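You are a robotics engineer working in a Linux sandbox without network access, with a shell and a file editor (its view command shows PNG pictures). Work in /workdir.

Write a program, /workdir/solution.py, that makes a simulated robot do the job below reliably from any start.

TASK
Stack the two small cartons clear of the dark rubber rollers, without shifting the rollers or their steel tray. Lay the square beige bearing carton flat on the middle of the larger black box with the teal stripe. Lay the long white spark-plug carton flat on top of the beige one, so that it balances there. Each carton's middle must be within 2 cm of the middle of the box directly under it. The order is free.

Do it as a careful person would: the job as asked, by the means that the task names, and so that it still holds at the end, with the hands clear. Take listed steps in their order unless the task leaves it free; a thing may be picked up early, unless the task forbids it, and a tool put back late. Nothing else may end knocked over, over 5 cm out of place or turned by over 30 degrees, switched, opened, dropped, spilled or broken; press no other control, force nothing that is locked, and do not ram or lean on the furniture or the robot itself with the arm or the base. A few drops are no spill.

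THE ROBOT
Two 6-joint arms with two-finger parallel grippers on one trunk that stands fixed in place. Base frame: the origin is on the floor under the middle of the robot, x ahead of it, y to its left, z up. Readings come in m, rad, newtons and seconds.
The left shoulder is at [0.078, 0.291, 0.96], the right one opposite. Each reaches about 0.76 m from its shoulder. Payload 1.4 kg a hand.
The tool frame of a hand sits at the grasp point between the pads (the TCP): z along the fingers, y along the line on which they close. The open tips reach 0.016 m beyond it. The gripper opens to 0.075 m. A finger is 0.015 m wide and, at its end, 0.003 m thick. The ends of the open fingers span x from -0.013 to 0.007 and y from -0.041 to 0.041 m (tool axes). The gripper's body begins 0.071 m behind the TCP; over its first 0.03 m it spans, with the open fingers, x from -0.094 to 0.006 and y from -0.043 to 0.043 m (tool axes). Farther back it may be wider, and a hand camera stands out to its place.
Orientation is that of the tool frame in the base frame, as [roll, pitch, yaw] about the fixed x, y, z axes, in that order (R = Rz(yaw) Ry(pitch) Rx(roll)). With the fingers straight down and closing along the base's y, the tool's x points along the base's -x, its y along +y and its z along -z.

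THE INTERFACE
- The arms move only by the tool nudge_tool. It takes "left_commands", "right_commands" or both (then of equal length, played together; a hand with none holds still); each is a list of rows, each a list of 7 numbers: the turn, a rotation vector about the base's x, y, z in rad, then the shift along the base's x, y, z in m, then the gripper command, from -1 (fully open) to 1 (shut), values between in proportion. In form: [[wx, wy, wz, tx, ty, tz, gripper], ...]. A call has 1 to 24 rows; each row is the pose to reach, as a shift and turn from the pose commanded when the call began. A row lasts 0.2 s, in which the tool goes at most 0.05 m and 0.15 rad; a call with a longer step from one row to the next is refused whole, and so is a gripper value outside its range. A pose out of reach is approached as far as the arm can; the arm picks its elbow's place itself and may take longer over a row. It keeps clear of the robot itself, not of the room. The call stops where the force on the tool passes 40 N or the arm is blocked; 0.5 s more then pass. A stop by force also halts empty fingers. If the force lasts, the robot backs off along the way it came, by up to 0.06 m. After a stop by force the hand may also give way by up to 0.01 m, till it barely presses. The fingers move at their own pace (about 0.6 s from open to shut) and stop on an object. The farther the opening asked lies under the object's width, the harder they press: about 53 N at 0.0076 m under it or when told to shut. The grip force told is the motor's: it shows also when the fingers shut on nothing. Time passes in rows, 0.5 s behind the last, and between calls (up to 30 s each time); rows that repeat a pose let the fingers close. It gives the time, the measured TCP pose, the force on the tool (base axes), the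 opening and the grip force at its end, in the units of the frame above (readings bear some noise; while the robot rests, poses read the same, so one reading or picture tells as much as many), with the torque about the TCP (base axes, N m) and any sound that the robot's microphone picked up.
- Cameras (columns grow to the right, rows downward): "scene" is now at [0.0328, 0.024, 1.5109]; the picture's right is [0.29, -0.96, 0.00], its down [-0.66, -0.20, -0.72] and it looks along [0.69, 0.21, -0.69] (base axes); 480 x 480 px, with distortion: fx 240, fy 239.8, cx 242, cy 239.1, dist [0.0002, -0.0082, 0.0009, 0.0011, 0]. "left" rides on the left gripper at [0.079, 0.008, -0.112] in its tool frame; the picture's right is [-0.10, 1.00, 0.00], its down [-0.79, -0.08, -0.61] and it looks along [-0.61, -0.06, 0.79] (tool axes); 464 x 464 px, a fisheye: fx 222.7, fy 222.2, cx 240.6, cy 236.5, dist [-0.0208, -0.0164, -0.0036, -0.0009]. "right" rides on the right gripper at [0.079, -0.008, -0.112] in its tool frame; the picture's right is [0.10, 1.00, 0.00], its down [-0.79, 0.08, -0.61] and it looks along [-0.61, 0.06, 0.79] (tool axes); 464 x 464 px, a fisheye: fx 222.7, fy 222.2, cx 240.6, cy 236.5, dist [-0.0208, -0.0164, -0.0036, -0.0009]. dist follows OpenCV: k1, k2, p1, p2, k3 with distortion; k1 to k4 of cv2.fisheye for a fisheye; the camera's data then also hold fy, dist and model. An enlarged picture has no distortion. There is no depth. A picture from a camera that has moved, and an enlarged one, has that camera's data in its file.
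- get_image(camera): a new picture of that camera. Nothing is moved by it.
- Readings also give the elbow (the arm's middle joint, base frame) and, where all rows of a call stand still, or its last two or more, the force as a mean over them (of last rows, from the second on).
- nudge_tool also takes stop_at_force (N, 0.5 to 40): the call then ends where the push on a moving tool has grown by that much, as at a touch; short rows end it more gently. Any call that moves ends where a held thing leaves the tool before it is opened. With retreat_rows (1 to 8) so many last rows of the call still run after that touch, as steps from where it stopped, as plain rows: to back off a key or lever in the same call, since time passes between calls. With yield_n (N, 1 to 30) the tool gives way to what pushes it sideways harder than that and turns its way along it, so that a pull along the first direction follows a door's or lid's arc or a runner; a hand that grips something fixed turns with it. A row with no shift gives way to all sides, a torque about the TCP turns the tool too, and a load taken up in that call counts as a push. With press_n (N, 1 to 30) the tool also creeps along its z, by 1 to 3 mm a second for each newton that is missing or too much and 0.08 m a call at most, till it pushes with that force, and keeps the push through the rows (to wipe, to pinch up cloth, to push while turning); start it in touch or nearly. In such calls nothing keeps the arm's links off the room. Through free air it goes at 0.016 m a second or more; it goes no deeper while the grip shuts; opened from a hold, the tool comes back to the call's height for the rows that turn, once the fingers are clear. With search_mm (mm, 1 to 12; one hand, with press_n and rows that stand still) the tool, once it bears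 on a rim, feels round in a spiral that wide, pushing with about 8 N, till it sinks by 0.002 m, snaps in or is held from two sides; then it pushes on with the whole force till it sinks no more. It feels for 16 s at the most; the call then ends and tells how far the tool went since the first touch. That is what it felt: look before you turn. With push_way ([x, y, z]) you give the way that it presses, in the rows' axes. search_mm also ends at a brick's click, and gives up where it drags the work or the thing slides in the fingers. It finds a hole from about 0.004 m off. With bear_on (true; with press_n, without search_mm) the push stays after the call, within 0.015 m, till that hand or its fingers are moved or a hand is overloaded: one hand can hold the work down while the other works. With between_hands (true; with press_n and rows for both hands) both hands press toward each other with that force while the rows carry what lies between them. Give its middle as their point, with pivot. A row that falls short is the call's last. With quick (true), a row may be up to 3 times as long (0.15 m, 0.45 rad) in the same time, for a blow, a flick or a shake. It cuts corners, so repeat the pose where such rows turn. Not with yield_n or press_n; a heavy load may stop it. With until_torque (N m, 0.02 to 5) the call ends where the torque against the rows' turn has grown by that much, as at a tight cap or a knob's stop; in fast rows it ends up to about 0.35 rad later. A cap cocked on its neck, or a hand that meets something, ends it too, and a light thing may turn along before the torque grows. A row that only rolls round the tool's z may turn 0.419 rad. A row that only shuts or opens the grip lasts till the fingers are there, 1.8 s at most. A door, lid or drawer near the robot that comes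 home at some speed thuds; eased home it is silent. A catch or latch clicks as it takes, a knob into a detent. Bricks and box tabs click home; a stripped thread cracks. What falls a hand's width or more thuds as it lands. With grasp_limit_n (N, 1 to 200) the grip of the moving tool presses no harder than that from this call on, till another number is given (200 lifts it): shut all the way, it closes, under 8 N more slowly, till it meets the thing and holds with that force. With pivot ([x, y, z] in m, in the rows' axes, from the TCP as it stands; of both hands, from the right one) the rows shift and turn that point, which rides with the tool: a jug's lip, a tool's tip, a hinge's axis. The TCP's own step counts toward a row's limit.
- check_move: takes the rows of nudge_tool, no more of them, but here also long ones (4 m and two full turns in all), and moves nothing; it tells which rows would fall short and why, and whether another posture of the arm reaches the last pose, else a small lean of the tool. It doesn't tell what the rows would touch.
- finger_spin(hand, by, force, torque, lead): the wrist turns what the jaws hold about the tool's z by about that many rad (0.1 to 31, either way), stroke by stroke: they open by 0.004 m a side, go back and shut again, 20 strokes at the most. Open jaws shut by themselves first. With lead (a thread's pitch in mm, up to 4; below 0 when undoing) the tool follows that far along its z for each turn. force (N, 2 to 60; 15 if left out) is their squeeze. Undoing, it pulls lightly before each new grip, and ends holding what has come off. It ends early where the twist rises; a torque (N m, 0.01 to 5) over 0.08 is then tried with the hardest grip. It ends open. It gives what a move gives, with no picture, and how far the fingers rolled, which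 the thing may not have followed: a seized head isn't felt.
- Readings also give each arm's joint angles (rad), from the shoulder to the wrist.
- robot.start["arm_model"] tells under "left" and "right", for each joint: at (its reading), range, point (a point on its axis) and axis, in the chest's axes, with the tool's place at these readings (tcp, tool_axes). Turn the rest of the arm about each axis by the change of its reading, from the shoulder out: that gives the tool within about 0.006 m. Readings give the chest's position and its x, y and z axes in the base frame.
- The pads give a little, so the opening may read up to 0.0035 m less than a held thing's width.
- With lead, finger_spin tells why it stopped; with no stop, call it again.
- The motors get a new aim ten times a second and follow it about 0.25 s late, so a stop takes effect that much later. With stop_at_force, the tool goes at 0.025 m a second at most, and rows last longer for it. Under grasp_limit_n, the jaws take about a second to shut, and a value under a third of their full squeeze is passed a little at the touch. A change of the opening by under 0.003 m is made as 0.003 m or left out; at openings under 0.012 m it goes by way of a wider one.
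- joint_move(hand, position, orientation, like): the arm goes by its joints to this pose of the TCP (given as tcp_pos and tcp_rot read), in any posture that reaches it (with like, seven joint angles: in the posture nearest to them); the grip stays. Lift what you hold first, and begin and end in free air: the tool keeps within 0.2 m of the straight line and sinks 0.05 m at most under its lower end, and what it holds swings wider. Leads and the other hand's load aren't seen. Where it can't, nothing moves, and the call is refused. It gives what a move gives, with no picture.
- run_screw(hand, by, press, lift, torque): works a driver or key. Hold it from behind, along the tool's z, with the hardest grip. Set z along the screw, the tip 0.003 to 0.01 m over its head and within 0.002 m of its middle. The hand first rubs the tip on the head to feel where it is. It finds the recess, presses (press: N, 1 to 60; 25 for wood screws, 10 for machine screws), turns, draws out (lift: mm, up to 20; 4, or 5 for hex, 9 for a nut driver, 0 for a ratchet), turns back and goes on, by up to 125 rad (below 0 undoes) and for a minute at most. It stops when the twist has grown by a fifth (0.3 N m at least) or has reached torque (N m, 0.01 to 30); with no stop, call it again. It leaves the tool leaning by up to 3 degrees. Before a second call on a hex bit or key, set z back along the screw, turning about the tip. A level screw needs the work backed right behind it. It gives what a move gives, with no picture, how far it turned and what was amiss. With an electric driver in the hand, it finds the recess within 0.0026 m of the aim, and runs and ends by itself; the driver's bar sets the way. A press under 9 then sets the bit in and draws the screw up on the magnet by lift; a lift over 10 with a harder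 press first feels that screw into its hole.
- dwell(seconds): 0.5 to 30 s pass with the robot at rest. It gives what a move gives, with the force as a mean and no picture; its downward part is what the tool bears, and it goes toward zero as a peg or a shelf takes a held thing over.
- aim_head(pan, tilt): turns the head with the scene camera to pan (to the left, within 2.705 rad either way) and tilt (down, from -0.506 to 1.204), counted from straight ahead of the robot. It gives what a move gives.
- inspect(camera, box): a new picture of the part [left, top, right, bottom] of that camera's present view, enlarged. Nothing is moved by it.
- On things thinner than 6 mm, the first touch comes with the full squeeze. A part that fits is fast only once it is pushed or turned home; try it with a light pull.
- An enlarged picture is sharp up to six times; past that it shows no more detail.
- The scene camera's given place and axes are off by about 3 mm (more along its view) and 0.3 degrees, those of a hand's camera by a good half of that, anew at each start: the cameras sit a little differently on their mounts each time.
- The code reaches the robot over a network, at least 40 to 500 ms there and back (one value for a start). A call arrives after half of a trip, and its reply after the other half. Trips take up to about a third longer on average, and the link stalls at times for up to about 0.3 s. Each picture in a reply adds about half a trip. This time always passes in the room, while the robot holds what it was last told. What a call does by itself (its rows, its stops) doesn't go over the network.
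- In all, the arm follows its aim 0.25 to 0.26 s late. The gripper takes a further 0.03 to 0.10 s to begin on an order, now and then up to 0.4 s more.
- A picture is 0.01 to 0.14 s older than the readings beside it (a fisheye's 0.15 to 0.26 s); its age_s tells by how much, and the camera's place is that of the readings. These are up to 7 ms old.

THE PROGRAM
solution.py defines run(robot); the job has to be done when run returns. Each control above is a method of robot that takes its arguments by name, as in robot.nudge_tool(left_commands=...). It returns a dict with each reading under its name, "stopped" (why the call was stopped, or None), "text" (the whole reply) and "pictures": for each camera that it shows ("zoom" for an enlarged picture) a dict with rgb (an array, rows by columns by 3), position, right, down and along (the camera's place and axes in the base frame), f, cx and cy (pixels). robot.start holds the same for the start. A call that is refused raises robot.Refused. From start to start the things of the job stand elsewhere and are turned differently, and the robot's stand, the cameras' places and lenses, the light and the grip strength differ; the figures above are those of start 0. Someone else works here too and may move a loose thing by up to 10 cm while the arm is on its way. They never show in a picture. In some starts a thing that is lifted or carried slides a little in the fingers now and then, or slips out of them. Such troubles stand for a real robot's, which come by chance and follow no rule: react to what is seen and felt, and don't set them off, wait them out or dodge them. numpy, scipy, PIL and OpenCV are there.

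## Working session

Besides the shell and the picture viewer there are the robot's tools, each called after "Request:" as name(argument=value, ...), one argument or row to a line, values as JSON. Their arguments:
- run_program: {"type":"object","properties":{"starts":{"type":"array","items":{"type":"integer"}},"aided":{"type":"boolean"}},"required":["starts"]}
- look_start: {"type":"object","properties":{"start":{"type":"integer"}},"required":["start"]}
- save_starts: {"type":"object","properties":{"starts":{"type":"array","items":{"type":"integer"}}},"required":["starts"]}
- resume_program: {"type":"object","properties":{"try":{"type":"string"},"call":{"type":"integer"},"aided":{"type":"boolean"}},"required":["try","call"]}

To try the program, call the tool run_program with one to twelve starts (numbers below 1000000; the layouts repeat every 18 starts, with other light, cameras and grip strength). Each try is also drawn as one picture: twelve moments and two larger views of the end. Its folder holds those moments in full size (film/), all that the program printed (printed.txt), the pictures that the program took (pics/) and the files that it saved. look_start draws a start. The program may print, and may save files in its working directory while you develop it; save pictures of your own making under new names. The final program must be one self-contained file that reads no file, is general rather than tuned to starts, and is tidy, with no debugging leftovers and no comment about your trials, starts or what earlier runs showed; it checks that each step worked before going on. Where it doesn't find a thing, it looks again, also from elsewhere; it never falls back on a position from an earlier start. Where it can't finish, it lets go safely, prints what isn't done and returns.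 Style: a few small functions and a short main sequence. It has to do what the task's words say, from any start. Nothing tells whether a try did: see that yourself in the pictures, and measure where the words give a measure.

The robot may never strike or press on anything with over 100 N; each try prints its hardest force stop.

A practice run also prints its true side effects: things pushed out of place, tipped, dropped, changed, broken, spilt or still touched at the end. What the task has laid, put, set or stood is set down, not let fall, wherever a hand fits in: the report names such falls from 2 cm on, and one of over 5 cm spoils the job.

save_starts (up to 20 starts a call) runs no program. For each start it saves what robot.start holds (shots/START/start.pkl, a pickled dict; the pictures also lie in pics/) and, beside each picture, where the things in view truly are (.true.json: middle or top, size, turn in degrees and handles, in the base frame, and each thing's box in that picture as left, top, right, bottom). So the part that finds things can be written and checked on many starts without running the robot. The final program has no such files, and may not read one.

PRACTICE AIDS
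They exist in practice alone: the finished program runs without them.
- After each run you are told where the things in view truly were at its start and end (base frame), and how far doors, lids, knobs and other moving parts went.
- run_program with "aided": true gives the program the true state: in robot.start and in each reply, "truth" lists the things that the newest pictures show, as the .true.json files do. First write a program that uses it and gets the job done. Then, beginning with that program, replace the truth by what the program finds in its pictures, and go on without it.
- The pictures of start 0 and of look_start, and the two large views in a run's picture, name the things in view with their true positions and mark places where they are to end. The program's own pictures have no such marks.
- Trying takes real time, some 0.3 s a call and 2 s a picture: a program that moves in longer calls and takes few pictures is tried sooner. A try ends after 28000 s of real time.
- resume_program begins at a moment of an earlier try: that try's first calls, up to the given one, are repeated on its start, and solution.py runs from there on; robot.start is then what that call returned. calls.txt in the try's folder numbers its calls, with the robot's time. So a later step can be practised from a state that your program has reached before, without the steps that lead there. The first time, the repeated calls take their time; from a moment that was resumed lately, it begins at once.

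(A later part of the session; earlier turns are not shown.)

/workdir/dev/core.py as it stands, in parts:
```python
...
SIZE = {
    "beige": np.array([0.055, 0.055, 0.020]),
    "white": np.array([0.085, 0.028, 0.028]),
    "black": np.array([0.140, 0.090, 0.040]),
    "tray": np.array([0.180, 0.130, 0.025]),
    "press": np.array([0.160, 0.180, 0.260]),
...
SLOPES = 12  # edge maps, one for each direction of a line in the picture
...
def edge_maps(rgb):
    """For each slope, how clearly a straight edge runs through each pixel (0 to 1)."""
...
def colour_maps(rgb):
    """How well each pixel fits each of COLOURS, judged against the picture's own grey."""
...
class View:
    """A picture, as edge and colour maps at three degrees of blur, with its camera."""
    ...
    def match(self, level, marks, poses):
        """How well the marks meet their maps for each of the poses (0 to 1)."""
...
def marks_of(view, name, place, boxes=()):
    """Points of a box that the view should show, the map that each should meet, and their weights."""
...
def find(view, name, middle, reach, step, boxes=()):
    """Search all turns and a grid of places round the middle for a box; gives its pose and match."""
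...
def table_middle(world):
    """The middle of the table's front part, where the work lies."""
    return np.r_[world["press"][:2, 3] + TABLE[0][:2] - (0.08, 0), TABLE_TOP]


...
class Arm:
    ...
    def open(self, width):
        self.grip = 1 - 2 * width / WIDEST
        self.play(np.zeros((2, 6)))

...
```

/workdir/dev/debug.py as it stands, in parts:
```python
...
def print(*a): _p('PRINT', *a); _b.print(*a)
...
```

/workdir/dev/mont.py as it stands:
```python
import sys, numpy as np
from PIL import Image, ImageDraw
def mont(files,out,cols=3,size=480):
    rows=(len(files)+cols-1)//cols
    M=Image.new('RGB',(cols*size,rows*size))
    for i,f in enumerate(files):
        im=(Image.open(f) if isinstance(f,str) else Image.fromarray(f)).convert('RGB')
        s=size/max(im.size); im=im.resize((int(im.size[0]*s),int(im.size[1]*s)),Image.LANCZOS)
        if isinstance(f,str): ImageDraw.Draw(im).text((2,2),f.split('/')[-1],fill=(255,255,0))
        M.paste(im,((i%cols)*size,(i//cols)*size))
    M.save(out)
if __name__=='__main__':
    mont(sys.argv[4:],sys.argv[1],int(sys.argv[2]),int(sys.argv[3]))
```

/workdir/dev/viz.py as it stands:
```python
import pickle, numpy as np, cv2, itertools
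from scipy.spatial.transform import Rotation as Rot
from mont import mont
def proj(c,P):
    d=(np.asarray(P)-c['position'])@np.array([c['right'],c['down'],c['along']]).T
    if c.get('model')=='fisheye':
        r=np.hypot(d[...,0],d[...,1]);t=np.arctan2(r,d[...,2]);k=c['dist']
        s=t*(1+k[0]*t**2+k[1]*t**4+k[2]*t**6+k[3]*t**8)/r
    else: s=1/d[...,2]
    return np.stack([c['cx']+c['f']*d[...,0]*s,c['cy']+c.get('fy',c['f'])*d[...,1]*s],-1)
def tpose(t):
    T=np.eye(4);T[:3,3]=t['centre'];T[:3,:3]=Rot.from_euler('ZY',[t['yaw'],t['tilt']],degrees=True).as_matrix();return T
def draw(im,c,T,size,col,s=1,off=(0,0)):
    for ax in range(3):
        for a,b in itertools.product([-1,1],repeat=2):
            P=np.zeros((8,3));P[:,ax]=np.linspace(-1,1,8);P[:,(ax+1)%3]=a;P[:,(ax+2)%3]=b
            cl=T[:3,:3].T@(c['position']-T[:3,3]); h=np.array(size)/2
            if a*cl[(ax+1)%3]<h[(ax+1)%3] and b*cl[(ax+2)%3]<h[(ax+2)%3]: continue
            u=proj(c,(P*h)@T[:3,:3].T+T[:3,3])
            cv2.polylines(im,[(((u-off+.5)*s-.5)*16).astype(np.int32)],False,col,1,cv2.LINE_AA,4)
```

```bash
cd /workdir/dev; cat build.sh; cat p1_see.py; cat p2_find.py
```

```text
#!/bin/bash
cd /workdir/dev
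cat p1_see.py p2_find.py p3_plan.py p4_act.py > core.py
if [ "$1" = debug ]; then cat core.py debug.py > ../solution.py; else cp core.py ../solution.py; fi
python3 -c "exec(open('/workdir/solution.py').read())"
"""Stack the bearing carton on the black box and the spark-plug carton on the bearing carton."""
from itertools import product

import cv2
import numpy as np
from numpy.linalg import inv, norm
from scipy.spatial.transform import Rotation

# Poses are 4x4 matrices in the base frame; lengths are in metres.
SIZE = {
    "beige": np.array([0.055, 0.055, 0.020]),
    "white": np.array([0.085, 0.028, 0.028]),
    "black": np.array([0.140, 0.090, 0.040]),
    "tray": np.array([0.180, 0.130, 0.025]),
    "press": np.array([0.160, 0.180, 0.260]),
}
STRIPE = (-0.0137, 0.018)  # the teal band across the black box's top
CARTONS = ("white", "beige")
TABLE_TOP = 0.80
DEG = np.pi / 180
RNG = np.random.default_rng(0)


# ---------------------------------------------------------------- geometry

def pose(shift=(0, 0, 0), turn=(0, 0, 0)):
    """Pose(s) from shift(s) and rotation vector(s)."""
    shift, turn = np.broadcast_arrays(np.asarray(shift, float), np.asarray(turn, float))
    out = np.zeros(shift.shape[:-1] + (4, 4))
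    out[..., :3, :3] = Rotation.from_rotvec(turn.reshape(-1, 3).copy()).as_matrix().reshape(turn.shape + (3,))
    out[..., :3, 3], out[..., 3, 3] = shift, 1
    return out


def apply(poses, points):
    return points @ np.swapaxes(poses[..., :3, :3], -1, -2) + poses[..., None, :3, 3]


def ramp(value, low, high):
    return np.clip((value - low) / (high - low), 0, 1)


def unit(vectors):
    return vectors / norm(vectors, axis=-1, keepdims=True)


def difference(start, goal):
    """The shift and the rotation vector, in base axes, that lead from one pose to another."""
    return goal[:3, 3] - start[:3, 3], Rotation.from_matrix(goal[:3, :3] @ start[:3, :3].T).as_rotvec()


def between(start, goal):
    """Poses along the straight way from one pose to another."""
    shift, turn = difference(start, goal)
    share = np.linspace(0, 1, 25)[:, None]
    return pose(start[:3, 3] + share * shift, share * turn) @ pose(-start[:3, 3]) @ start


def boxes_of(things, without=()):
    return [(place, SIZE[name]) for name, place in things.items() if name not in without]


def distance(points, boxes):
    """Signed distance from each point to the nearest of the boxes (pose, size)."""
    nearest = np.full(points.shape[:-1], np.inf)
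    for place, size in boxes:
        over = abs((points - place[:3, 3]) @ place[:3, :3]) - np.asarray(size) / 2
        nearest = np.minimum(nearest, norm(over.clip(0), axis=-1) + over.max(-1).clip(None, 0))
    return nearest


def hidden(eye, points, boxes):
    """Which points are behind one of the boxes (pose, size), seen from the eye."""
    out = np.zeros(len(points), bool)
    for place, size in boxes:
        start, ends = apply(inv(place), eye[None]), apply(inv(place), points)
        cuts = (np.outer((-0.5, 0.5), size)[:, None] - start) / (ends - start + 1e-12)
        enter, leave = cuts.min(0).max(1), cuts.max(0).min(1)
        out |= (enter < leave) & (leave > 0) & (enter < 0.97)
    return out


# ---------------------------------------------------------------- seeing

SLOPES = 12  # edge maps, one for each direction of a line in the picture
COLOURS = ("beige", "white", "black", "teal", "press", "grey")


def edge_maps(rgb):
    """For each slope, how clearly a straight edge runs through each pixel (0 to 1)."""
    img = cv2.GaussianBlur(rgb.astype(np.float32), (0, 0), 0.7)
    light = cv2.GaussianBlur(img.mean(2), (0, 0), 5) + 25
    img = cv2.transform(img, np.array([[0.33, 0.33, 0.33], [1, -1, 0], [0.5, 0.5, -1]]))
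    dx, dy = (cv2.Sobel(img, -1, *d, scale=1 / 8) for d in ((1, 0), (0, 1)))
    v, u = np.mgrid[-6:7, -6:7]
    maps = []
    for slope in np.arange(SLOPES) * np.pi / SLOPES:
        c, s = float(np.cos(slope)), float(np.sin(slope))
        line = np.exp(-((u * c + v * s) / 4) ** 2 - ((v * c - u * s) / 0.7) ** 2)
        maps.append(norm(cv2.filter2D(dy * c - dx * s, -1, line / line.sum()), axis=2) / light)
    strongest = cv2.dilate(np.max(maps, 0), np.ones((5, 5)))
    return [(m / (strongest + 0.012)) ** 2 for m in maps]


def colour_maps(rgb):
    """How well each pixel fits each of COLOURS, judged against the picture's own grey."""
    log = np.log(cv2.GaussianBlur(rgb.astype(np.float32), (0, 0), 1) + 8)
    tone = np.dstack([log[..., 0] - log[..., 1], log[..., 1] - log[..., 2], log.mean(2)])
    red, yellow, light = np.moveaxis(tone - np.median(tone[rgb.max(2) > 25], 0), 2, 0)
    teal = ramp(red, -0.15, -0.35) * ramp(yellow, 0.2, 0.08)
    return [
        ramp(yellow, 0.07, 0.17) * ramp(red, -0.08, 0.02) * ramp(red, 0.5, 0.35) * ramp(light, -0.8, 0.2),
        ramp(light, 0.1, 0.75) * ramp(yellow, 0.18, 0.08),
        ramp(light, 0.0, -0.35) * ramp(np.hypot(red, yellow), 0.4, 0.25),
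        cv2.morphologyEx(teal, cv2.MORPH_CLOSE, np.ones((13, 13))),
        ramp(red, -0.1, -0.25) * ramp(yellow, 0.05, 0.2),
        ramp(abs(light), 0.5, 0.25) * ramp(np.hypot(red, yellow), 0.2, 0.1),
    ]


class View:
    """A picture, as edge and colour maps at three degrees of blur, with its camera."""

    def __init__(self, camera, frame=np.eye(4)):
        self.camera, self.eye = camera, apply(frame, np.array([camera["position"]]))[0]
        self.axes = frame[:3, :3] @ np.array([camera[k] for k in ("right", "down", "along")]).T
        self.height, self.width = camera["rgb"].shape[:2]
        edges, colours = edge_maps(camera["rgb"]), colour_maps(camera["rgb"])
        self.levels = []
        for blur in (3, 1, 0):
            wide = [cv2.dilate(m, np.ones((2 * blur + 1,) * 2)) for m in edges] + colours
            maps = [cv2.GaussianBlur(m, (0, 0), blur + 0.3)[1:-1, 1:-1] for m in wide]
            self.levels.append(np.vstack([np.pad(m, 1) for m in maps]).astype(np.float32))

    def project(self, points):
        cam = self.camera
        x, y, z = np.moveaxis(((points - self.eye) @ self.axes).astype(np.float32), -1, 0)
        if cam.get("model") == "fisheye":
            side = np.hypot(x, y) + 1e-9
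            angle = np.arctan2(side, z).clip(0, 1.4)
            scale = angle * np.polyval(np.float32([*cam["dist"][::-1], 1]), angle ** 2) / side
        else:
            scale = 1 / np.maximum(z, 1e-3)
        return np.stack([cam["cx"] + cam["f"] * x * scale, cam["cy"] + cam.get("fy", cam["f"]) * y * scale], -1)

    def shows(self, pixels):
        inside = ((pixels > 4) & (pixels < (self.width - 5, self.height - 5))).all(-1)
        if self.camera.get("model") == "fisheye":
            inside &= norm(pixels - (self.camera["cx"], self.camera["cy"]), axis=-1) < 0.485 * self.width
        return inside

    def match(self, level, marks, poses):
        """How well the marks meet their maps for each of the poses (0 to 1)."""
        points, layers, weights = marks
        pixels = self.project(apply(poses, points))
        u = pixels[..., 0].clip(0, self.width - 1)
        v = pixels[..., 1].clip(0, self.height - 1) + self.height * layers
        return cv2.remap(self.levels[level], u.astype(np.float32), v.astype(np.float32), cv2.INTER_LINEAR) @ weights


def outline(name, eye):
    """Edges (start, end, weight) and coloured spots of a box that face the eye, in the box's frame."""
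    half, axes = SIZE[name] / 2, np.eye(3)
    edges, spots = [], []
    for a, b, c in ((0, 1, 2), (1, 2, 0), (2, 0, 1)):
        for sb, sc in product((-1, 1), repeat=2):
            faces = int(sb * eye[b] > half[b]) + int(sc * eye[c] > half[c])
            middle = (sb * axes[b] + sc * axes[c]) * half
            if faces:
                edges.append((middle - axes[a] * half, middle + axes[a] * half, 1 / faces))
        facing = (abs(eye[a]) - half[a]) / norm(eye) * half[b] * half[c]
        for u, v in product((-0.8, -0.27, 0.27, 0.8), repeat=2):
            if facing > 0:
                spots.append(((np.sign(eye[a]) * axes[a] + u * axes[b] + v * axes[c]) * half, name, facing))
    if name == "black" and eye[2] > half[2]:
        edges += [(np.array([-half[0], y, half[2]]), np.array([half[0], y, half[2]]), 1) for y in STRIPE]
        spots = [s for s in spots if s[0][2] < half[2] or abs(s[0][1]) > 0.02]
        share = sum(s[2] for s in spots) / 16
        spots += [((x, y, half[2]), "teal", share) for x in np.linspace(-0.06, 0.06, 8) for y in (-0.007, 0.011)]
    if name == "tray":
        spots = [((x, y, 0.02), "black", 1) for x in (-0.05, -0.02, 0.02, 0.05) for y in (-0.045, -0.03)]
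        spots += [((x, y, -0.01), "grey", 1) for x in (-0.11, 0.11) for y in (-0.08, 0, 0.08)]
    return edges, spots


def marks_of(view, name, place, boxes=()):
    """Points of a box that the view should show, the map that each should meet, and their weights."""
    edges, spots = outline(name, apply(inv(place), view.eye[None])[0])
    steps = np.linspace(0.08, 0.92, 8)[:, None]
    rim = apply(place, np.vstack([a + steps * (b - a) for a, b, _ in edges]))
    ahead = apply(place, np.vstack([a + (steps + 0.05) * (b - a) for a, b, _ in edges]))
    run = view.project(ahead) - view.project(rim)
    slopes = np.round(np.arctan2(run[:, 1], run[:, 0]) / np.pi * SLOPES) % SLOPES
    along = np.sqrt(norm(run, axis=1) + 1e-6) * np.repeat([e[2] for e in edges], len(steps))
    area = np.array([s[2] for s in spots])
    points = np.vstack([rim, apply(place, np.array([s[0] for s in spots]))])
    layers = np.r_[slopes, [SLOPES + COLOURS.index(s[1]) for s in spots]]
    weights = np.r_[0.7 * along / along.sum(), 0.3 * area / area.sum()]
    seen = view.shows(view.project(points)) & ~hidden(view.eye, points, boxes)
    return points, layers, weights * seen / max(weights @ seen, 0.4)


def fit(view, things, frame, spread, boxes=(), count=150):
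    """The common move that lays the things on their picture, and their match (by differential evolution).

    spread: how far they may be off, as three shifts along and three turns about the frame's axes.
    boxes: what may hide them.
    """
    def moves(z):
        return frame @ pose(z[:, :3] * spread[:3], z[:, 3:] * spread[3:]) @ inv(frame)

    def marks_after(move):
        moved = {name: move @ place for name, place in things.items()}
        each = [marks_of(view, name, moved[name], [*boxes, *boxes_of(moved, [name])]) for name in moved]
        points, layers, weights = (np.concatenate(part) for part in zip(*each))
        return apply(inv(move), points), layers, weights / max(weights.sum(), 1)

    def score(z):
        return view.match(level, marks, moves(z)) - 0.004 * (z ** 2).sum(1)

    crowd, best = RNG.normal(size=(count * 10, 6)) * (np.asarray(spread) > 0), np.eye(4)
    for level in range(3):
        marks = marks_after(best)
        crowd = crowd[np.argsort(-score(crowd))[:count]]
        scores = score(crowd)
        for _ in range(20):
            leaders = crowd[RNG.choice(np.argsort(-scores)[:count // 4], count)]
            step = leaders - crowd + RNG.permutation(crowd) - RNG.permutation(crowd)
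            trial = crowd + RNG.uniform(0.3, 1, (count, 1)) * step
            gain = score(trial) - scores
            crowd[gain > 0], scores = trial[gain > 0], scores + gain.clip(0)
        best = moves(crowd[[scores.argmax()]])[0]
    return best, float(view.match(2, marks_after(best), np.eye(4)[None])[0])


def find(view, name, middle, reach, step, boxes=()):
    """Search all turns and a grid of places round the middle for a box; gives its pose and match."""
    height = TABLE_TOP + (0.04 if name in CARTONS else SIZE[name][2] / 2)
    grid = np.array(list(product(*(np.arange(-r, r, step) for r in reach), [0])))
    turns = {"press": 1, "beige": 90, "white": 180}.get(name, 360)
    seeds = []
    for turn in range(0, turns, 15):
        place = pose((*middle[:2], height), (0, 0, turn * DEG))
        scores = view.match(0, marks_of(view, name, place), pose(grid))
        seeds.append((scores.max(), pose(grid[scores.argmax()]) @ place))
    found = []
    for _, place in sorted(seeds, key=lambda seed: -seed[0])[:4]:
        frame, spread = pose(place[:3, 3]), (0.008, 0.008, 0, 0, 0, 0.15)
        if name in CARTONS:
            frame[:3, :3], spread = view.axes, (0.007, 0.007, 0.025, 0.15, 0.15, 0.15)
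        move, match = fit(view, {name: place}, frame, spread, boxes)
        found.append((move @ place, match))
    return max(found, key=lambda one: one[1])


# ---------------------------------------------------------------- the workplace

# Fixed parts of the workplace as (middle, size), counted from the middle of the green press.
TABLE = ((-0.11, -0.12, -0.15), (0.49, 0.60, 0.04))
FIXTURES = (
    TABLE,
    ((-0.185, 0.54, 0.07), (0.53, 0.60, 0.52)),  # blast cabinet
    ((-0.47, 0.34, 0.005), (0.04, 0.06, 0.08)),  # its valve
    ((-0.105, -0.065, 0.02), (0.04, 0.02, 0.12)),  # handle of the press
    ((-0.02, -0.34, -0.05), (0.26, 0.17, 0.16)),  # corner with the jug
)
ROLLERS = ((0, 0, 0.007), (0.12, 0.107, 0.033))  # counted from the middle of the tray


def solids(world, without=()):
    """All that the hands have to keep clear of, as boxes."""
    fixed = [(pose(world["press"][:3, 3] + middle), size) for middle, size in FIXTURES]
    return [*fixed, (world["tray"] @ pose(ROLLERS[0]), ROLLERS[1]), *boxes_of(world, without)]


def table_middle(world):
    """The middle of the table's front part, where the work lies."""
    return np.r_[world["press"][:2, 3] + TABLE[0][:2] - (0.08, 0), TABLE_TOP]


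def skin(name):
    """Points all over a box, in its frame."""
    return np.array([p for p in product(np.linspace(-1, 1, 5), repeat=3) if max(map(abs, p)) == 1]) * SIZE[name] / 2


def lean(place):
    return np.arccos(min(abs(place[2, 2]), 1))


def settle(world, name, place, eye):
    """One picture tells distance badly, so slide a carton along the line of sight till it rests on something."""
    if lean(place) < 8 * DEG:
        place = pose(place[:3, 3], (0, 0, np.arctan2(place[1, 0], place[0, 0])))
    slides = np.linspace(-0.04, 0.04, 81)
    places = pose(np.outer(slides, unit(place[:3, 3] - eye))) @ place
    gaps = distance(apply(places, skin(name)), solids(world, [name])).min(1)
    return places[np.argmin(abs(gaps) + 0.05 * abs(slides))]


def rests_on(world, name, base, within):
    """Whether a carton lies flat on top of another box, within that distance of its middle."""
    offset = world[name][:3, 3] - world[base][:3, 3]
    gap = offset[2] - (SIZE[name][2] + SIZE[base][2]) / 2
    return norm(offset[:2]) < within and abs(gap) < 0.006 and lean(world[name]) < 8 * DEG


def pixel_box(view, middle, radius):
    u, v = view.project(middle)
    half = min(view.camera["f"] * radius / norm(middle - view.eye), u, v, view.width - u, view.height - v)
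    return [round(float(side)) for side in (u - half, v - half, u + half, v + half)]


def read_table(view, world, names):
    """Find the named things in a view and put them into the world; gives those that were not found."""
    seen = {}
    for name in ("white", "beige", "black", "tray"):
        if name in names:
            place, match = find(view, name, table_middle(world), (0.18, 0.3), 0.008, boxes_of(seen))
            if match > FOUND[name]:
                seen[name] = place
    world.update({name: seen[name] for name in seen if name not in CARTONS})
    for name in reversed(CARTONS):
        if name in seen and "tray" in world:
            world[name] = settle(world, name, seen[name], view.eye)
    return [name for name in names if name not in world]


FOUND = {"press": 0.4, "tray": 0.35, "black": 0.45, "beige": 0.5, "white": 0.55}
```

```bash
cd /workdir/dev; cat p3_plan.py; cat p4_act.py; cat debug.py; cat show.py
```

```text
# ---------------------------------------------------------------- planning

SHOULDER = {"left": (0.06, 0.3, 0.96), "right": (0.06, -0.3, 0.96)}
UPPER_ARM, FOREARM = 0.264, 0.252
WRIST = (-0.044, 0, -0.166)  # in the tool frame
WIDEST = 0.075
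OPENING = {"beige": WIDEST, "white": 0.056}
TIP_ROOM = {"beige": 0.005, "white": 0.008}  # from the fingertips down to the held carton's underside
# Balls (x, y, z, radius) in the tool frame that fill a finger (y from its pad) and the rest of the hand.
FINGER = np.array([(x, r, z, r) for z, r, back in (
    (0.014, 0.002, -0.008), (0.005, 0.003, -0.012), (-0.005, 0.004, -0.018), (-0.015, 0.005, -0.025),
    (-0.027, 0.007, -0.035), (-0.04, 0.009, -0.05), (-0.06, 0.012, -0.08)) for x in (0.007 - r, back)])
HAND = np.array([(x, y, -0.085, 0.024) for x in (-0.015, -0.072) for y in (-0.025, 0.025)] + [
    (0.05, 0, -0.125, 0.012), (-0.044, 0, -0.13, 0.035), (-0.044, 0, -0.18, 0.045), (-0.11, 0, -0.17, 0.035)])
CAMERA = {"left": (0.088, 0.008, -0.124, 0.016), "right": (0.088, -0.008, -0.124, 0.016)}


def tool(place, heading, tilt):
    """Tool pose with level pads, its fingers leaning from straight down by tilt toward the heading."""
    return pose(place, (0, 0, heading)) @ pose(turn=(0, np.pi - tilt, 0))


def raised(tools, height):
    """Tool pose(s) on the way up from a grasp: higher and a little nearer to the robot."""
    back = unit(np.cross((0, 0, 1), tools[..., :3, 1]))
    return pose(height * (0.35 * back + (0, 0, 1))) @ tools


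def posture(arm, tools):
    """For each tool pose: the reach left over, the wrist's sideways bend and roll, and points along the forearm."""
    tools, up = tools @ inv(arm.error), np.array([0, 0, 1])
    centre = apply(tools, np.array([WRIST]))[:, 0] - SHOULDER[arm.side]
    out = unit(centre * (1, 1, 0))
    across = np.cross(up, out)
    bend = (tools[:, :3, 2] * across).sum(1)
    link = unit(tools[:, :3, 2] - bend[:, None] * across)
    roll = np.arccos((np.cross(across, link) * tools[:, :3, 0]).sum(1).clip(-1, 1))
    wrist = centre - 0.074 * link - 0.02 * out
    span = norm(wrist, axis=1)
    fold = np.arccos(((UPPER_ARM ** 2 + span ** 2 - FOREARM ** 2) / (2 * UPPER_ARM * span)).clip(-1, 1))
    rise = (np.arcsin(wrist[:, 2] / span) + fold)[:, None]
    elbow = UPPER_ARM * (np.cos(rise) * out + np.sin(rise) * up)
    forearm = np.linspace(elbow, wrist, 6, axis=1) + (0.02 * out + SHOULDER[arm.side])[:, None]
    return UPPER_ARM + FOREARM - span, abs(np.arcsin(bend)), roll, forearm


def room(arm, tools, width, boxes):
    """For each tool pose, the gap that the fingers keep from the boxes, and that of the rest of the arm."""
    finger = FINGER + (0, width / 2, 0, 0)
    fingers, hand = np.vstack([finger, finger * (1, -1, 1, 1)]), np.vstack([HAND, CAMERA[arm.side]])
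    gaps = [(distance(apply(tools, balls[:, :3]), boxes) - balls[:, 3]).min(1) for balls in (fingers, hand)]
    return gaps[0], np.minimum(gaps[1], distance(posture(arm, tools)[3], boxes).min(1) - 0.04)


def strain(arm, tools, width, boxes, care):
    """How awkward it is to come down to each tool pose; infinite where the margins (times care) are not kept."""
    spare, bend, roll, _ = posture(arm, tools)
    cost = ramp(spare, 0.03, 0.005) + 0.6 * bend ** 2 + 0.3 * roll ** 2
    cost[(spare < 0.003 + 0.004 * care) | (bend > 1.2) | (roll > 1.85)] = np.inf
    for height in (0, 0.03, 0.07):
        left = np.isfinite(cost)
        if left.any():
            fingers, rest = room(arm, raised(tools[left], height), width, boxes)
            tight = (fingers < 0.002 * care - 0.001) | (rest < 0.004 + 0.006 * care)
            cost[left] += np.where(tight, np.inf, ramp(fingers, 0.004, 0) + 2 * ramp(rest, 0.03, 0.005) ** 2)
    return cost


def grasps(arm, world, name, care):
    """Ways to take a carton by two sides, best first, as (cost, tool pose, the carton's pose in the shut hand)."""
    ways = []
    sides = range(0, 360, 90 if name == "beige" else 180)
    for side, skew, tilt, back in product(sides, (0, -6, 6, -11, 11), range(0, 76, 3), (0, 0.007)):
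        sin, cos = np.sin(tilt * DEG), np.cos(tilt * DEG)
        height = TIP_ROOM[name] + 0.016 * cos + 0.007 * sin - SIZE[name][2] / 2
        ways.append((side, skew, tilt, -0.007 * sin - back, height, (skew / 10) ** 2 + 50 * back))
    side, skew, tilt, along, height, cost = np.array(ways).T
    square = pose(turn=np.outer(side * DEG, (0, 0, 1))) @ pose(
        np.c_[along, 0 * along, height], np.outer(np.pi - tilt * DEG, (0, 1, 0)))
    tools = world[name] @ pose(turn=np.outer(skew * DEG, (0, 0, 1))) @ square
    cost = cost + strain(arm, tools, OPENING[name], solids(world, [name]), care) + ((tilt - 35) / 50) ** 2
    return [(cost[i], tools[i], inv(square[i])) for i in np.argsort(cost) if np.isfinite(cost[i])]


def landings(name, held, spot, turns=range(0, 360, 10), leans=(0, -5, 5, -10, 10)):
    """Tool poses that set a held carton on a spot, flat or one edge first, with the cost of that lean."""
    turn, tip = np.array(list(product(turns, leans))).T * DEG
    across = np.round(held[1, :3])
    cartons = pose(spot, np.outer(turn, (0, 0, 1))) @ pose(turn=np.outer(tip, across))
    cartons[:, 2, 3] += spot[2] - apply(cartons, skin(name))[..., 2].min(1)
    return cartons @ inv(held), 1.2 * (tip / (10 * DEG)) ** 2


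def best_landing(arm, world, name, held, spot, care, near=None):
    """The best way to set a held carton on a spot, as (cost, tool pose); near: a pose to keep to if it can."""
    tools, cost = landings(name, held, spot)
    if near is not None:
        cost = cost + 10 * norm(tools[:, :3, 1] - near[:3, 1], axis=1)
    cost = cost + strain(arm, tools, OPENING[name], solids(world, [name]), care)
    return cost.min(), tools[cost.argmin()]


def best_transfer(arms, world, name, spot, care=1):
    """The best way to bring a carton to a spot in one go, as (cost, arm, grasp, held pose, landing); or None."""
    best, limit = None, np.inf
    for arm in arms:
        tried = []
        for cost, grasp, held in grasps(arm, world, name, care):
            if cost < limit and not any(np.allclose(held, other) for other in tried):
                tried.append(held)
                more, landing = best_landing(arm, world, name, held, spot, care)
                if cost + more < limit:
                    best, limit = (cost + more, arm, grasp, held, landing), cost + more
    return best


def top_of(world, name):
    return world[name][:3, 3] + (0, 0, SIZE[name][2] / 2)


def free_spots(world, name):
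    """Places on the table with room for a carton, those that suit both arms first."""
    middle, size = world["press"][:3, 3] + TABLE[0], np.array(TABLE[1])
    radius = norm(SIZE[name][:2]) / 2
    ranges = (np.arange(radius - size[i] / 2 + 0.01, size[i] / 2 - radius, 0.02) + middle[i] for i in (0, 1))
    spots = np.array(list(product(*ranges, [TABLE_TOP])))
    gaps = distance(spots + (0, 0, 0.01), solids(world, [name])[1:]) - radius
    farthest = np.max([norm((spots - shoulder)[:, :2], axis=1) for shoulder in SHOULDER.values()], 0)
    return [spots[i] for i in np.argsort(farthest - 2 * gaps.clip(0, 0.04)) if gaps[i] > 0.015]


def waypoint(arms, world, name, goal):
    """A place on the table that a carton can be brought to, and from there on to its goal; or None."""
    for spot in free_spots(world, name)[:40]:
        first = best_transfer(arms, world, name, spot)
        if first and best_transfer(arms, {**world, name: settle(world, name, first[4] @ first[3], spot + (0, 0, 1))},
                                   name, goal):
            return spot
    return None


def next_step(arms, world):
    """What to move next, as (carton, the box to lay it on or None, the spot); None if nothing can be done."""
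    name, base = ("white", "beige") if rests_on(world, "beige", "black", 0.012) else ("beige", "black")
    goal = top_of(world, base)
    if name == "beige":
        burdens = world["white"][2, 3] > TABLE_TOP + 0.035 and any(
            norm((world["white"] - world[other])[:2, 3]) < reach for other, reach in (("beige", 0.05), ("black", 0.09)))
        if burdens or not any(grasps(arm, world, name, 1) for arm in arms):
            spot = waypoint(arms, world, "white", goal + (0, 0, SIZE["beige"][2]))
            return None if spot is None else ("white", None, spot)
    if best_transfer(arms, world, name, goal):
        return name, base, goal
    spot = waypoint(arms, world, name, goal)
    return None if spot is None else (name, None, spot)


# ---------------------------------------------------------------- acting

PARK = {"left": tool((0.20, 0.27, 1.0), 0, 0), "right": tool((0.22, -0.33, 1.0), 0, 0)}
READY = {"left": tool((0.33, 0.13, 1.0), -0.25, 0.5), "right": tool((0.33, -0.17, 1.0), 0.25, 0.5)}
SAFE_HEIGHT = TABLE_TOP + 0.16
GRIP_FORCE = 12


class Trouble(Exception):
    """A step has not worked."""


class Arm:
    """One arm. Its true tool pose is the read one times an error, which the hand camera keeps measuring."""

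    def __init__(self, robot, side):
        self.robot, self.side, self.reply = robot, side, robot.start
        self.error, self.grip = np.eye(4), -1.0

    def reading(self):
        turn = Rotation.from_euler("xyz", self.reply[f"{self.side}_tcp_rot"]).as_rotvec()
        return pose(self.reply[f"{self.side}_tcp_pos"], turn)

    def place(self):
        return self.reading() @ self.error

    def width(self):
        return self.reply[f"{self.side}_width"]

    def play(self, steps, **options):
        rows = [[*map(float, step), self.grip] for step in steps]
        self.reply = self.robot.nudge_tool(**{f"{self.side}_commands": rows}, **options)
        if self.reply["stopped"]:
            raise Trouble(f"the {self.side} arm was stopped: {self.reply['stopped']}")

    def move(self, goal, pace=0.012, tries=1):
        """Go straight to a pose; further tries make up for what the soft joints lag behind."""
        for _ in range(tries):
            shift, turn = difference(self.reading(), goal @ inv(self.error))
            if norm(shift) < 0.0012 and norm(turn) < 0.015:
                return
            count = min(int(max(norm(shift) / pace, norm(turn) / 0.09)) + 1, 23)
            self.play(np.outer([*np.linspace(0, 1, count + 1)[1:], 1], np.r_[turn, shift]))

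    def open(self, width):
        self.grip = 1 - 2 * width / WIDEST
        self.play(np.zeros((2, 6)))

    def shut(self):
        self.grip = 1.0
        self.play(np.zeros((4, 6)), grasp_limit_n=GRIP_FORCE)

    def look(self):
        """The hand camera's view, in the tool's frame."""
        return View(self.robot.get_image(camera=self.side)["pictures"][self.side], inv(self.reading()))

    def fingers(self):
        return [(pose((-0.04, y * (self.width() / 2 + 0.0125), -0.03)), (0.095, 0.025, 0.09)) for y in (-1, 1)]

    def locate(self, view, world, names, spread, boxes=()):
        """Correct the hand's error by where it sees the named things; tells whether they were there."""
        seen = {name: inv(self.place()) @ place for name, place in world.items()}
        move, match = fit(view, {name: seen[name] for name in names}, np.eye(4), np.repeat(spread, 3),
                          [*boxes, *self.fingers(), *boxes_of(seen, names)], count=150 if len(names) == 1 else 250)
        there = match > (SIGHTED[names[0]] if len(names) == 1 else SIGHTED["all"])
        if there:
            self.error = self.error @ inv(move)
        return there

    def park(self):
        if self.place()[0, 3] > READY[self.side][0, 3]:
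            self.move(raised(self.place(), max(SAFE_HEIGHT - self.place()[2, 3], 0.0)), 0.025)
            self.move(READY[self.side], 0.035)
        self.move(PARK[self.side] @ self.error, 0.035)


SIGHTED = {"all": 0.3, "black": 0.42, "beige": 0.42, "white": 0.5}
WIDE, NARROW = (0.010, 0.06), (0.005, 0.025)  # how far a hand may be off (shift, turn): at first, and once measured


def survey(robot, arms):
    """Where everything is, as seen by the head and, for what that does not show, by the hands."""
    world, missing = {}, list(SIZE)
    for pan, tilt in ((0, 0.88), (0.2, 0.8), (-0.2, 0.95)):
        robot.aim_head(pan=pan, tilt=tilt)
        view = View(robot.get_image(camera="scene")["pictures"]["scene"])
        press, match = find(view, "press", (0.8, 0), (0.3, 0.45), 0.015)
        if match > FOUND["press"]:
            box = pixel_box(view, table_middle({"press": press}), 0.34)
            view = View(robot.inspect(camera="scene", box=box)["pictures"]["zoom"])
            world = {"press": find(view, "press", press[:2, 3], (0.02, 0.02), 0.008)[0]}
            missing = read_table(view, world, list(SIZE))
            if not missing:
                return world
    for arm, aside in zip(arms, (0.08, -0.08)):
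        if missing and world:
            arm.move(READY[arm.side], 0.035)
            arm.move(tool(table_middle(world) + (-0.1, aside, 0.2), 0, 25 * DEG), 0.035)
            view = arm.look()
            arm.locate(view, world, list(world), WIDE)
            missing = read_table(View(view.camera, arm.place() @ inv(arm.reading())), world, missing)
            arm.park()
    if missing:
        raise Trouble(f"not found: {', '.join(missing)}")
    return world


def pick(arm, world, name, spot):
    """Take a carton, steering by the hand camera; gives its pose in the hand."""
    grasp = best_transfer([arm], world, name, spot)[2]
    arm.grip = 1 - 2 * OPENING[name] / WIDEST
    arm.move(READY[arm.side], 0.035)
    arm.move(raised(grasp, max(SAFE_HEIGHT - grasp[2, 3], 0.1)), 0.03)
    view = arm.look()
    if not (arm.locate(view, world, list(world), WIDE) and arm.locate(view, world, [name], NARROW)):
        raise Trouble(f"the {name} carton is not where it was")
    plan = best_transfer([arm], world, name, spot, care=0.5)
    if plan is None:
        raise Trouble(f"the {arm.side} arm has no room for the {name} carton")
    grasp, held = plan[2:4]
    for height in (0.055, 0.025, 0, 0, 0):
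        arm.move(raised(grasp, height), tries=3)
        if not arm.locate(arm.look(), world, [name], NARROW):
            raise Trouble(f"the {name} carton is not where it was")
        if (abs((inv(grasp) @ arm.place())[:3, 3]) < (0.003, 0.0015, 0.003)).all():
            break
    arm.shut()
    if not holds(arm, name):
        raise Trouble(f"the fingers missed the {name} carton")
    return held


def holds(arm, name):
    return -0.005 < arm.width() - SIZE[name][1] < 0.004


def check_hold(arm, view, name, held):
    """The carton's pose in the hand as it is now, for it may have slid."""
    move, match = fit(view, {name: held}, np.eye(4), (0.006, 0.0015, 0.006, 0.03, 0.2, 0.03))
    if not holds(arm, name) or match < 0.35:
        raise Trouble(f"the {name} carton is no longer in the hand")
    return move @ held


def carry(arm, world, name, held, landing):
    """Lift the carton and bring it over its landing, no higher than needed."""
    start, boxes, options = arm.place(), solids(world), []
    for height in (0.045, 0.06, 0.08, 0.11):
        path = between(raised(start, height), raised(landing, height))
        gap = min(np.min(room(arm, path, arm.width(), boxes)), distance(apply(path @ held, skin(name)), boxes).min())
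        options.append((min(gap, 0.022), -height))
    height = -max(options)[1]
    arm.move(raised(start, height))
    arm.move(raised(landing, height), 0.02)


def lay(arm, world, name, held, base, spot):
    """Set the held carton down on a box or on the table, and take the hand away."""
    landing = best_landing(arm, world, name, held, spot, 0.5)[1]
    carry(arm, world, name, held, landing)
    for height in (0.04, 0.015, 0):
        view = arm.look()
        held = check_hold(arm, view, name, held)
        load = [(held, SIZE[name])]
        arm.locate(view, world, list(world), WIDE if height > 0.03 else NARROW, load)
        if base and not arm.locate(view, world, [base], NARROW, load):
            raise Trouble(f"the {base} box is not where it was")
        cost, landing = best_landing(arm, world, name, held, spot, 0.2, near=landing)
        arm.move(raised(landing, height), tries=2)
    arm.open(OPENING[name])
    arm.move(raised(arm.place(), 0.05))


def finished(world):
    return rests_on(world, "beige", "black", 0.012) and rests_on(world, "white", "beige", 0.012)


def transfer(arms, world):
    step = next_step(arms, world)
    if step is None:
        raise Trouble("no hand can get at the next carton")
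    name, base, spot = step
    arm = best_transfer(arms, world, name, spot)[1]
    try:
        held = pick(arm, world, name, spot)
        lay(arm, {other: world[other] for other in world if other != name}, name, held, base, spot)
    except Trouble:
        arm.open(OPENING[name])
        raise
    finally:
        arm.park()


def run(robot):
    arms = [Arm(robot, "left"), Arm(robot, "right")]
    for arm in arms:
        arm.park()
    for _ in range(7):
        try:
            world = survey(robot, arms)
            if finished(world):
                print("Both cartons are stacked on the black box.")
                return
            transfer(arms, world)
        except Trouble as trouble:
            print(f"Looking again: {trouble}.")
    print("Not done.")


# ======================================================= DEBUG WRAPPER (not in the final program)
import pickle as _pk, sys as _sys, traceback as _tb
np.set_printoptions(precision=1, suppress=True, linewidth=200)
_LOG, _VIEWS, _OUT = [], [], []
def _p(*a): _OUT.append(' '.join(str(x) for x in a))
_fit, _run, _settle = fit, run, settle
def fit(view, things, frame, spread, boxes=(), count=150):
    move, match = _fit(view, things, frame, spread, boxes, count)
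    if not any(v is view.camera for v in _VIEWS): _VIEWS.append(view.camera)
    idx = [i for i, v in enumerate(_VIEWS) if v is view.camera][0]
    who = _sys._getframe(1).f_code.co_name
    _LOG.append(dict(kind='fit', who=who, view=idx, eye=view.eye, axes=view.axes, things=dict(things), frame=frame, spread=spread, boxes=list(boxes), move=move, match=match, count=count))
    if who != 'find':
        _p(f'    v{idx} {who} {"+".join(things) if len(things)==1 else "all"} {match:.2f} d', move[:3, 3] * 1000, Rotation.from_matrix(move[:3, :3]).as_rotvec() / DEG)
    return move, match
_find = find
def find(view, name, *a, **k):
    place, match = _find(view, name, *a, **k)
    _LOG.append(dict(kind='find', view=len(_VIEWS) - 1, eye=view.eye, axes=view.axes, things={name: place}, move=np.eye(4), match=match, who='found'))
    _p(f'    v{len(_VIEWS)-1} find {name} {match:.2f}', place[:3, 3] * 1000, Rotation.from_matrix(place[:3, :3]).as_euler('ZYX', degrees=True))
    return place, match
_survey = survey
def survey(*a):
    w = _survey(*a)
    _LOG.append(dict(kind='world', world=dict(w)))
    _p('WORLD', *[f'{n} {w[n][:3, 3] * 1000}' for n in w])
    return w
_next = next_step
def next_step(arms, world):
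    s = _next(arms, world)
    _p('STEP', s and (s[0], s[1], s[2] * 1000), *[f'{a.side} err {a.error[:3,3]*1000} {Rotation.from_matrix(a.error[:3, :3]).as_rotvec() / DEG}' for a in arms])
    return s
_move = Arm.move
def _mv(self, goal, *a, **k):
    n = self.robot.n
    try: _move(self, goal, *a, **k)
    finally:
        s, t = difference(goal, self.place())
        _p(f'  {self.reply["clock"]:.0f}s #{self.robot.n} {self.side[0]} {_sys._getframe(1).f_code.co_name} to', goal[:3, 3] * 1000, f'hd {np.degrees(np.arctan2(-goal[0,1],goal[1,1])):.0f} tl {np.degrees(np.arccos(-goal[2,2])):.0f} x{self.robot.n-n} off', s * 1000, f'{norm(t)/DEG:.1f} w {self.width()*1000:.1f} F', np.array(self.reply[self.side + '_force']))
Arm.move = _mv
class _Spy:
    def __init__(self, robot): self.robot, self.start, self.Refused, self.n = robot, robot.start, robot.Refused, 0
    def __getattr__(self, name):
        def call(**k):
            r = getattr(self.robot, name)(**k); self.n += 1
            _LOG.append(dict(kind='call', name=name, args=k, n=self.n, reply={a: b for a, b in r.items() if a != 'pictures'}))
            if r.get('stopped'): _p('  STOPPED', r['stopped'])
            for line in r['text'].split('\n'):
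                if 'sound' in line or 'heard' in line: _p('  ', line)
            if 'grasp_limit_n' in k:
                h = [x for x in k if 'commands' in x][0].split('_')[0]; _p('  shut', r[h + '_width'], r[h + '_grasp_force'])
            if r.get('truth') and name == 'get_image' and k['camera'] != 'scene':
                _p('      truth', *[f'{t["name"][:5]} {np.array(t["centre"])*1000} {t["yaw"]:.0f}/{t["tilt"]}' for t in r['truth'] if t['name'][:5] in ('beari', 'spark')])
            return r
        return call
import builtins as _b
def print(*a): _p('PRINT', *a); _b.print(*a)
def run(robot):
    try: _run(_Spy(robot))
    except Exception: _p(_tb.format_exc()); raise
    finally:
        open('trace.txt', 'w').write('\n'.join(_OUT) + '\n')
        _pk.dump((_LOG, _VIEWS), open('log.pkl', 'wb'))
"""show.py rundir view_idx... : overlays of the last fit per name in those views -> /tmp/m.png"""
import sys
from viz import *
import core
def render(d,ids,size=400,cols=4,crop=True):
    LOG,V=pickle.load(open(d+'/log.pkl','rb')); ims=[]
    for i in ids or range(len(V)):
        c=dict(V[i]); im=cv2.resize((255*(c['rgb']/255)**.75).astype(np.uint8),None,fx=2,fy=2); txt=[]
        for e in LOG:
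            if e.get('view')==i and e['who']!='find':
                c.update(position=e['eye'],right=e['axes'][:,0],down=e['axes'][:,1],along=e['axes'][:,2])
                col=(0,255,255) if len(e['things'])>1 else (255,0,0)
                for n,P in e['things'].items(): draw(im,c,e['move']@P,core.SIZE[n],col,2)
                txt.append(f"{'all' if len(e['things'])>1 else n[:2]}{e['match']:.2f}")
        if crop and c.get('model')=='fisheye': im=im[:680,130:810].copy()
        cv2.putText(im,f'v{i} '+' '.join(txt),(5,im.shape[0]-10),0,im.shape[0]/900,(255,255,0),2); ims.append(im)
    return ims
if __name__=='__main__':
    ims=render(sys.argv[1],[int(a) for a in sys.argv[2:]])
    cols=min(4,len(ims)); mont(ims,'/tmp/m.png',cols,360 if len(ims)>3 else 480)
```

```bash
cd /workdir/dev; python3 show.py ../runs/005_start0 1 3 6; cat viz.py
```

```text
import pickle, numpy as np, cv2, itertools
from scipy.spatial.transform import Rotation as Rot
from mont import mont
def proj(c,P):
    d=(np.asarray(P)-c['position'])@np.array([c['right'],c['down'],c['along']]).T
    if c.get('model')=='fisheye':
        r=np.hypot(d[...,0],d[...,1]);t=np.arctan2(r,d[...,2]);k=c['dist']
        s=t*(1+k[0]*t**2+k[1]*t**4+k[2]*t**6+k[3]*t**8)/r
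    else: s=1/d[...,2]
    return np.stack([c['cx']+c['f']*d[...,0]*s,c['cy']+c.get('fy',c['f'])*d[...,1]*s],-1)
def tpose(t):
    T=np.eye(4);T[:3,3]=t['centre'];T[:3,:3]=Rot.from_euler('ZY',[t['yaw'],t['tilt']],degrees=True).as_matrix();return T
def draw(im,c,T,size,col,s=1,off=(0,0)):
    for ax in range(3):
        for a,b in itertools.product([-1,1],repeat=2):
            P=np.zeros((8,3));P[:,ax]=np.linspace(-1,1,8);P[:,(ax+1)%3]=a;P[:,(ax+2)%3]=b
            cl=T[:3,:3].T@(c['position']-T[:3,3]); h=np.array(size)/2
            if a*cl[(ax+1)%3]<h[(ax+1)%3] and b*cl[(ax+2)%3]<h[(ax+2)%3]: continue
            u=proj(c,(P*h)@T[:3,:3].T+T[:3,3])
            cv2.polylines(im,[(((u-off+.5)*s-.5)*16).astype(np.int32)],False,col,1,cv2.LINE_AA,4)
```

View /tmp/m.png

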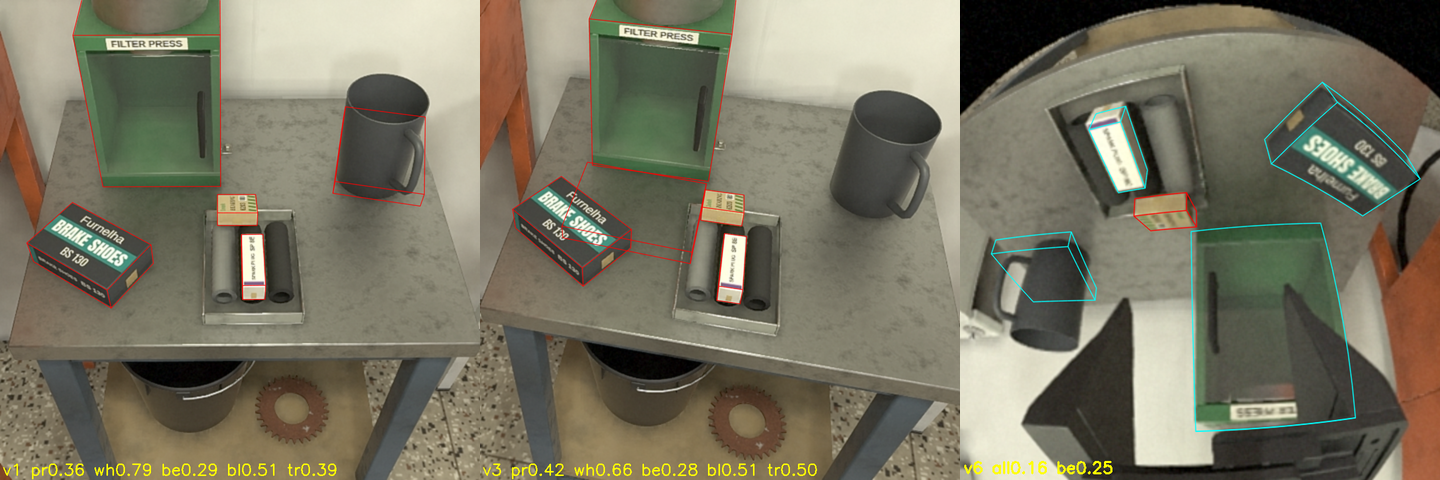

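```bash
cd /workdir/dev; cat > /tmp/d.py <<'E'
import sys; sys.path.insert(0,'/workdir/dev')
from core import *
import pickle
LOG,V=pickle.load(open('/workdir/runs/005_start0/log.pkl','rb'))
v=View(V[1])
f={list(e['things'])[0]:list(e['things'].values())[0] for e in LOG if e['kind']=='find' and e['view']==1}
for n in f:
  for boxes in ([],[(f['white'],SIZE['white'])]):
    pts,lay,w=marks_of(v,n,f[n],boxes)
    val=np.array([v.match(2,(pts,lay,np.eye(len(w))[i]),np.eye(4)[None])[0] for i in range(len(w))])
    e=lay<SLOPES
    print(n,len(boxes),w.sum().round(2),(w>0).mean().round(2),'edge',(val[e]@w[e]/w[e].sum()).round(2),'col',(val[~e]@w[~e]/max(w[~e].sum(),1e-9)).round(2))
ims=[(255*m).clip(0,255).astype(np.uint8) for m in colour_maps(V[1]['rgb'])]
from mont import mont
mont([V[1]['rgb']]+[np.dstack([i]*3) for i in ims]+[np.dstack([(255*np.max(edge_maps(V[1]['rgb']),0)).astype(np.uint8)]*3)],'/tmp/m.png',4,360)
print(V[1]['rgb'].shape)
E
python3 /tmp/d.py
```

```text
press 0 1.0 0.72 edge 0.64 col 0.6
press 1 1.0 0.72 edge 0.64 col 0.6
white 0 1.0 1.0 edge 0.83 col 0.96
white 1 1.0 1.0 edge 0.83 col 0.96
beige 0 1.0 1.0 edge 0.67 col 0.81
beige 1 1.0 1.0 edge 0.67 col 0.81
black 0 1.0 1.0 edge 0.57 col 0.96
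black 1 1.0 1.0 edge 0.57 col 0.96
tray 0 1.0 1.0 edge 0.29 col 0.85
tray 1 1.0 1.0 edge 0.29 col 0.85
(480, 480, 3)
```

View /tmp/m.png

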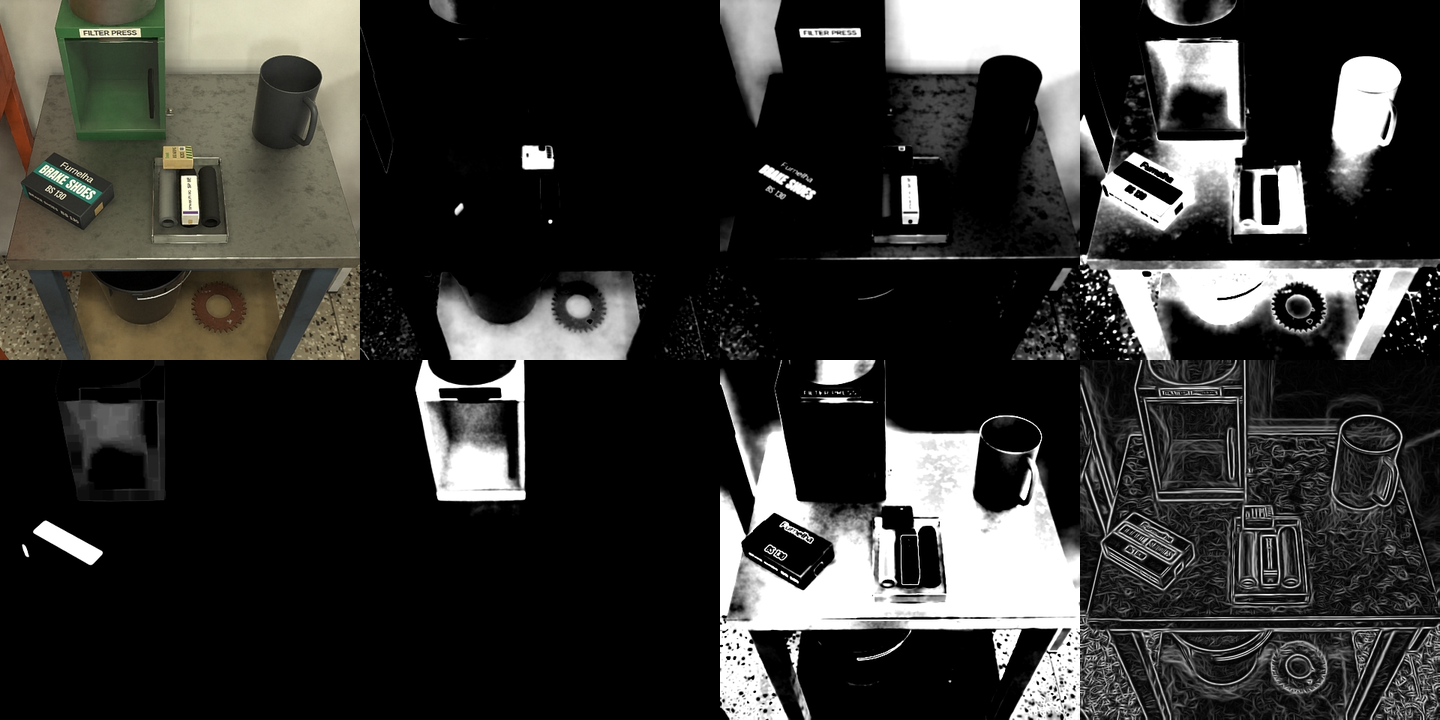

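```bash
cd /workdir/dev; sed -i 's/view.match(2, marks_after(best), np.eye(4)\[None\])\[0\]/view.match(2, marks_after(best), best[None])[0]/' p1_see.py; ./build.sh debug; cat > /tmp/d.py <<'E'
import sys,time; sys.path.insert(0,'/workdir/dev')
from core import *
import pickle
np.set_printoptions(precision=1,suppress=True)
LOG,V=pickle.load(open('/workdir/runs/005_start0/log.pkl','rb'))
for i in (1,3,5):
  t=time.time()
  v=View(V[i]); w={'press':find(v,'press',(.815,.09),(.02,.02),.008)[0]}
  for n in ('white','beige','black','tray'):
    p,m=find(v,n,table_middle(w),(0.18,0.3),.008); print(i,n,p[:3,3]*1000,round(m,2))
  print(time.time()-t)
E
python3 /tmp/d.py; nproc
```

```text
1 white [538.7 -40.  852.7] 0.87
1 beige [656.  -21.7 832.6] 0.72
1 black [586.8 177.5 820. ] 0.69
1 tray [575.1 -37.1 812.5] 0.54
2.1708126068115234
3 white [539.5 -39.3 853.5] 0.83
3 beige [654.3 -21.1 835.9] 0.68
3 black [588.  178.7 820. ] 0.68
3 tray [576.3 -36.6 812.5] 0.55
2.2747786045074463
5 white [537.6 -40.1 852.7] 0.84
5 beige [650.3 -22.1 837.3] 0.67
5 black [584.7 176.4 820. ] 0.69
5 tray [573.6 -36.7 812.5] 0.51
2.4488625526428223
2
```

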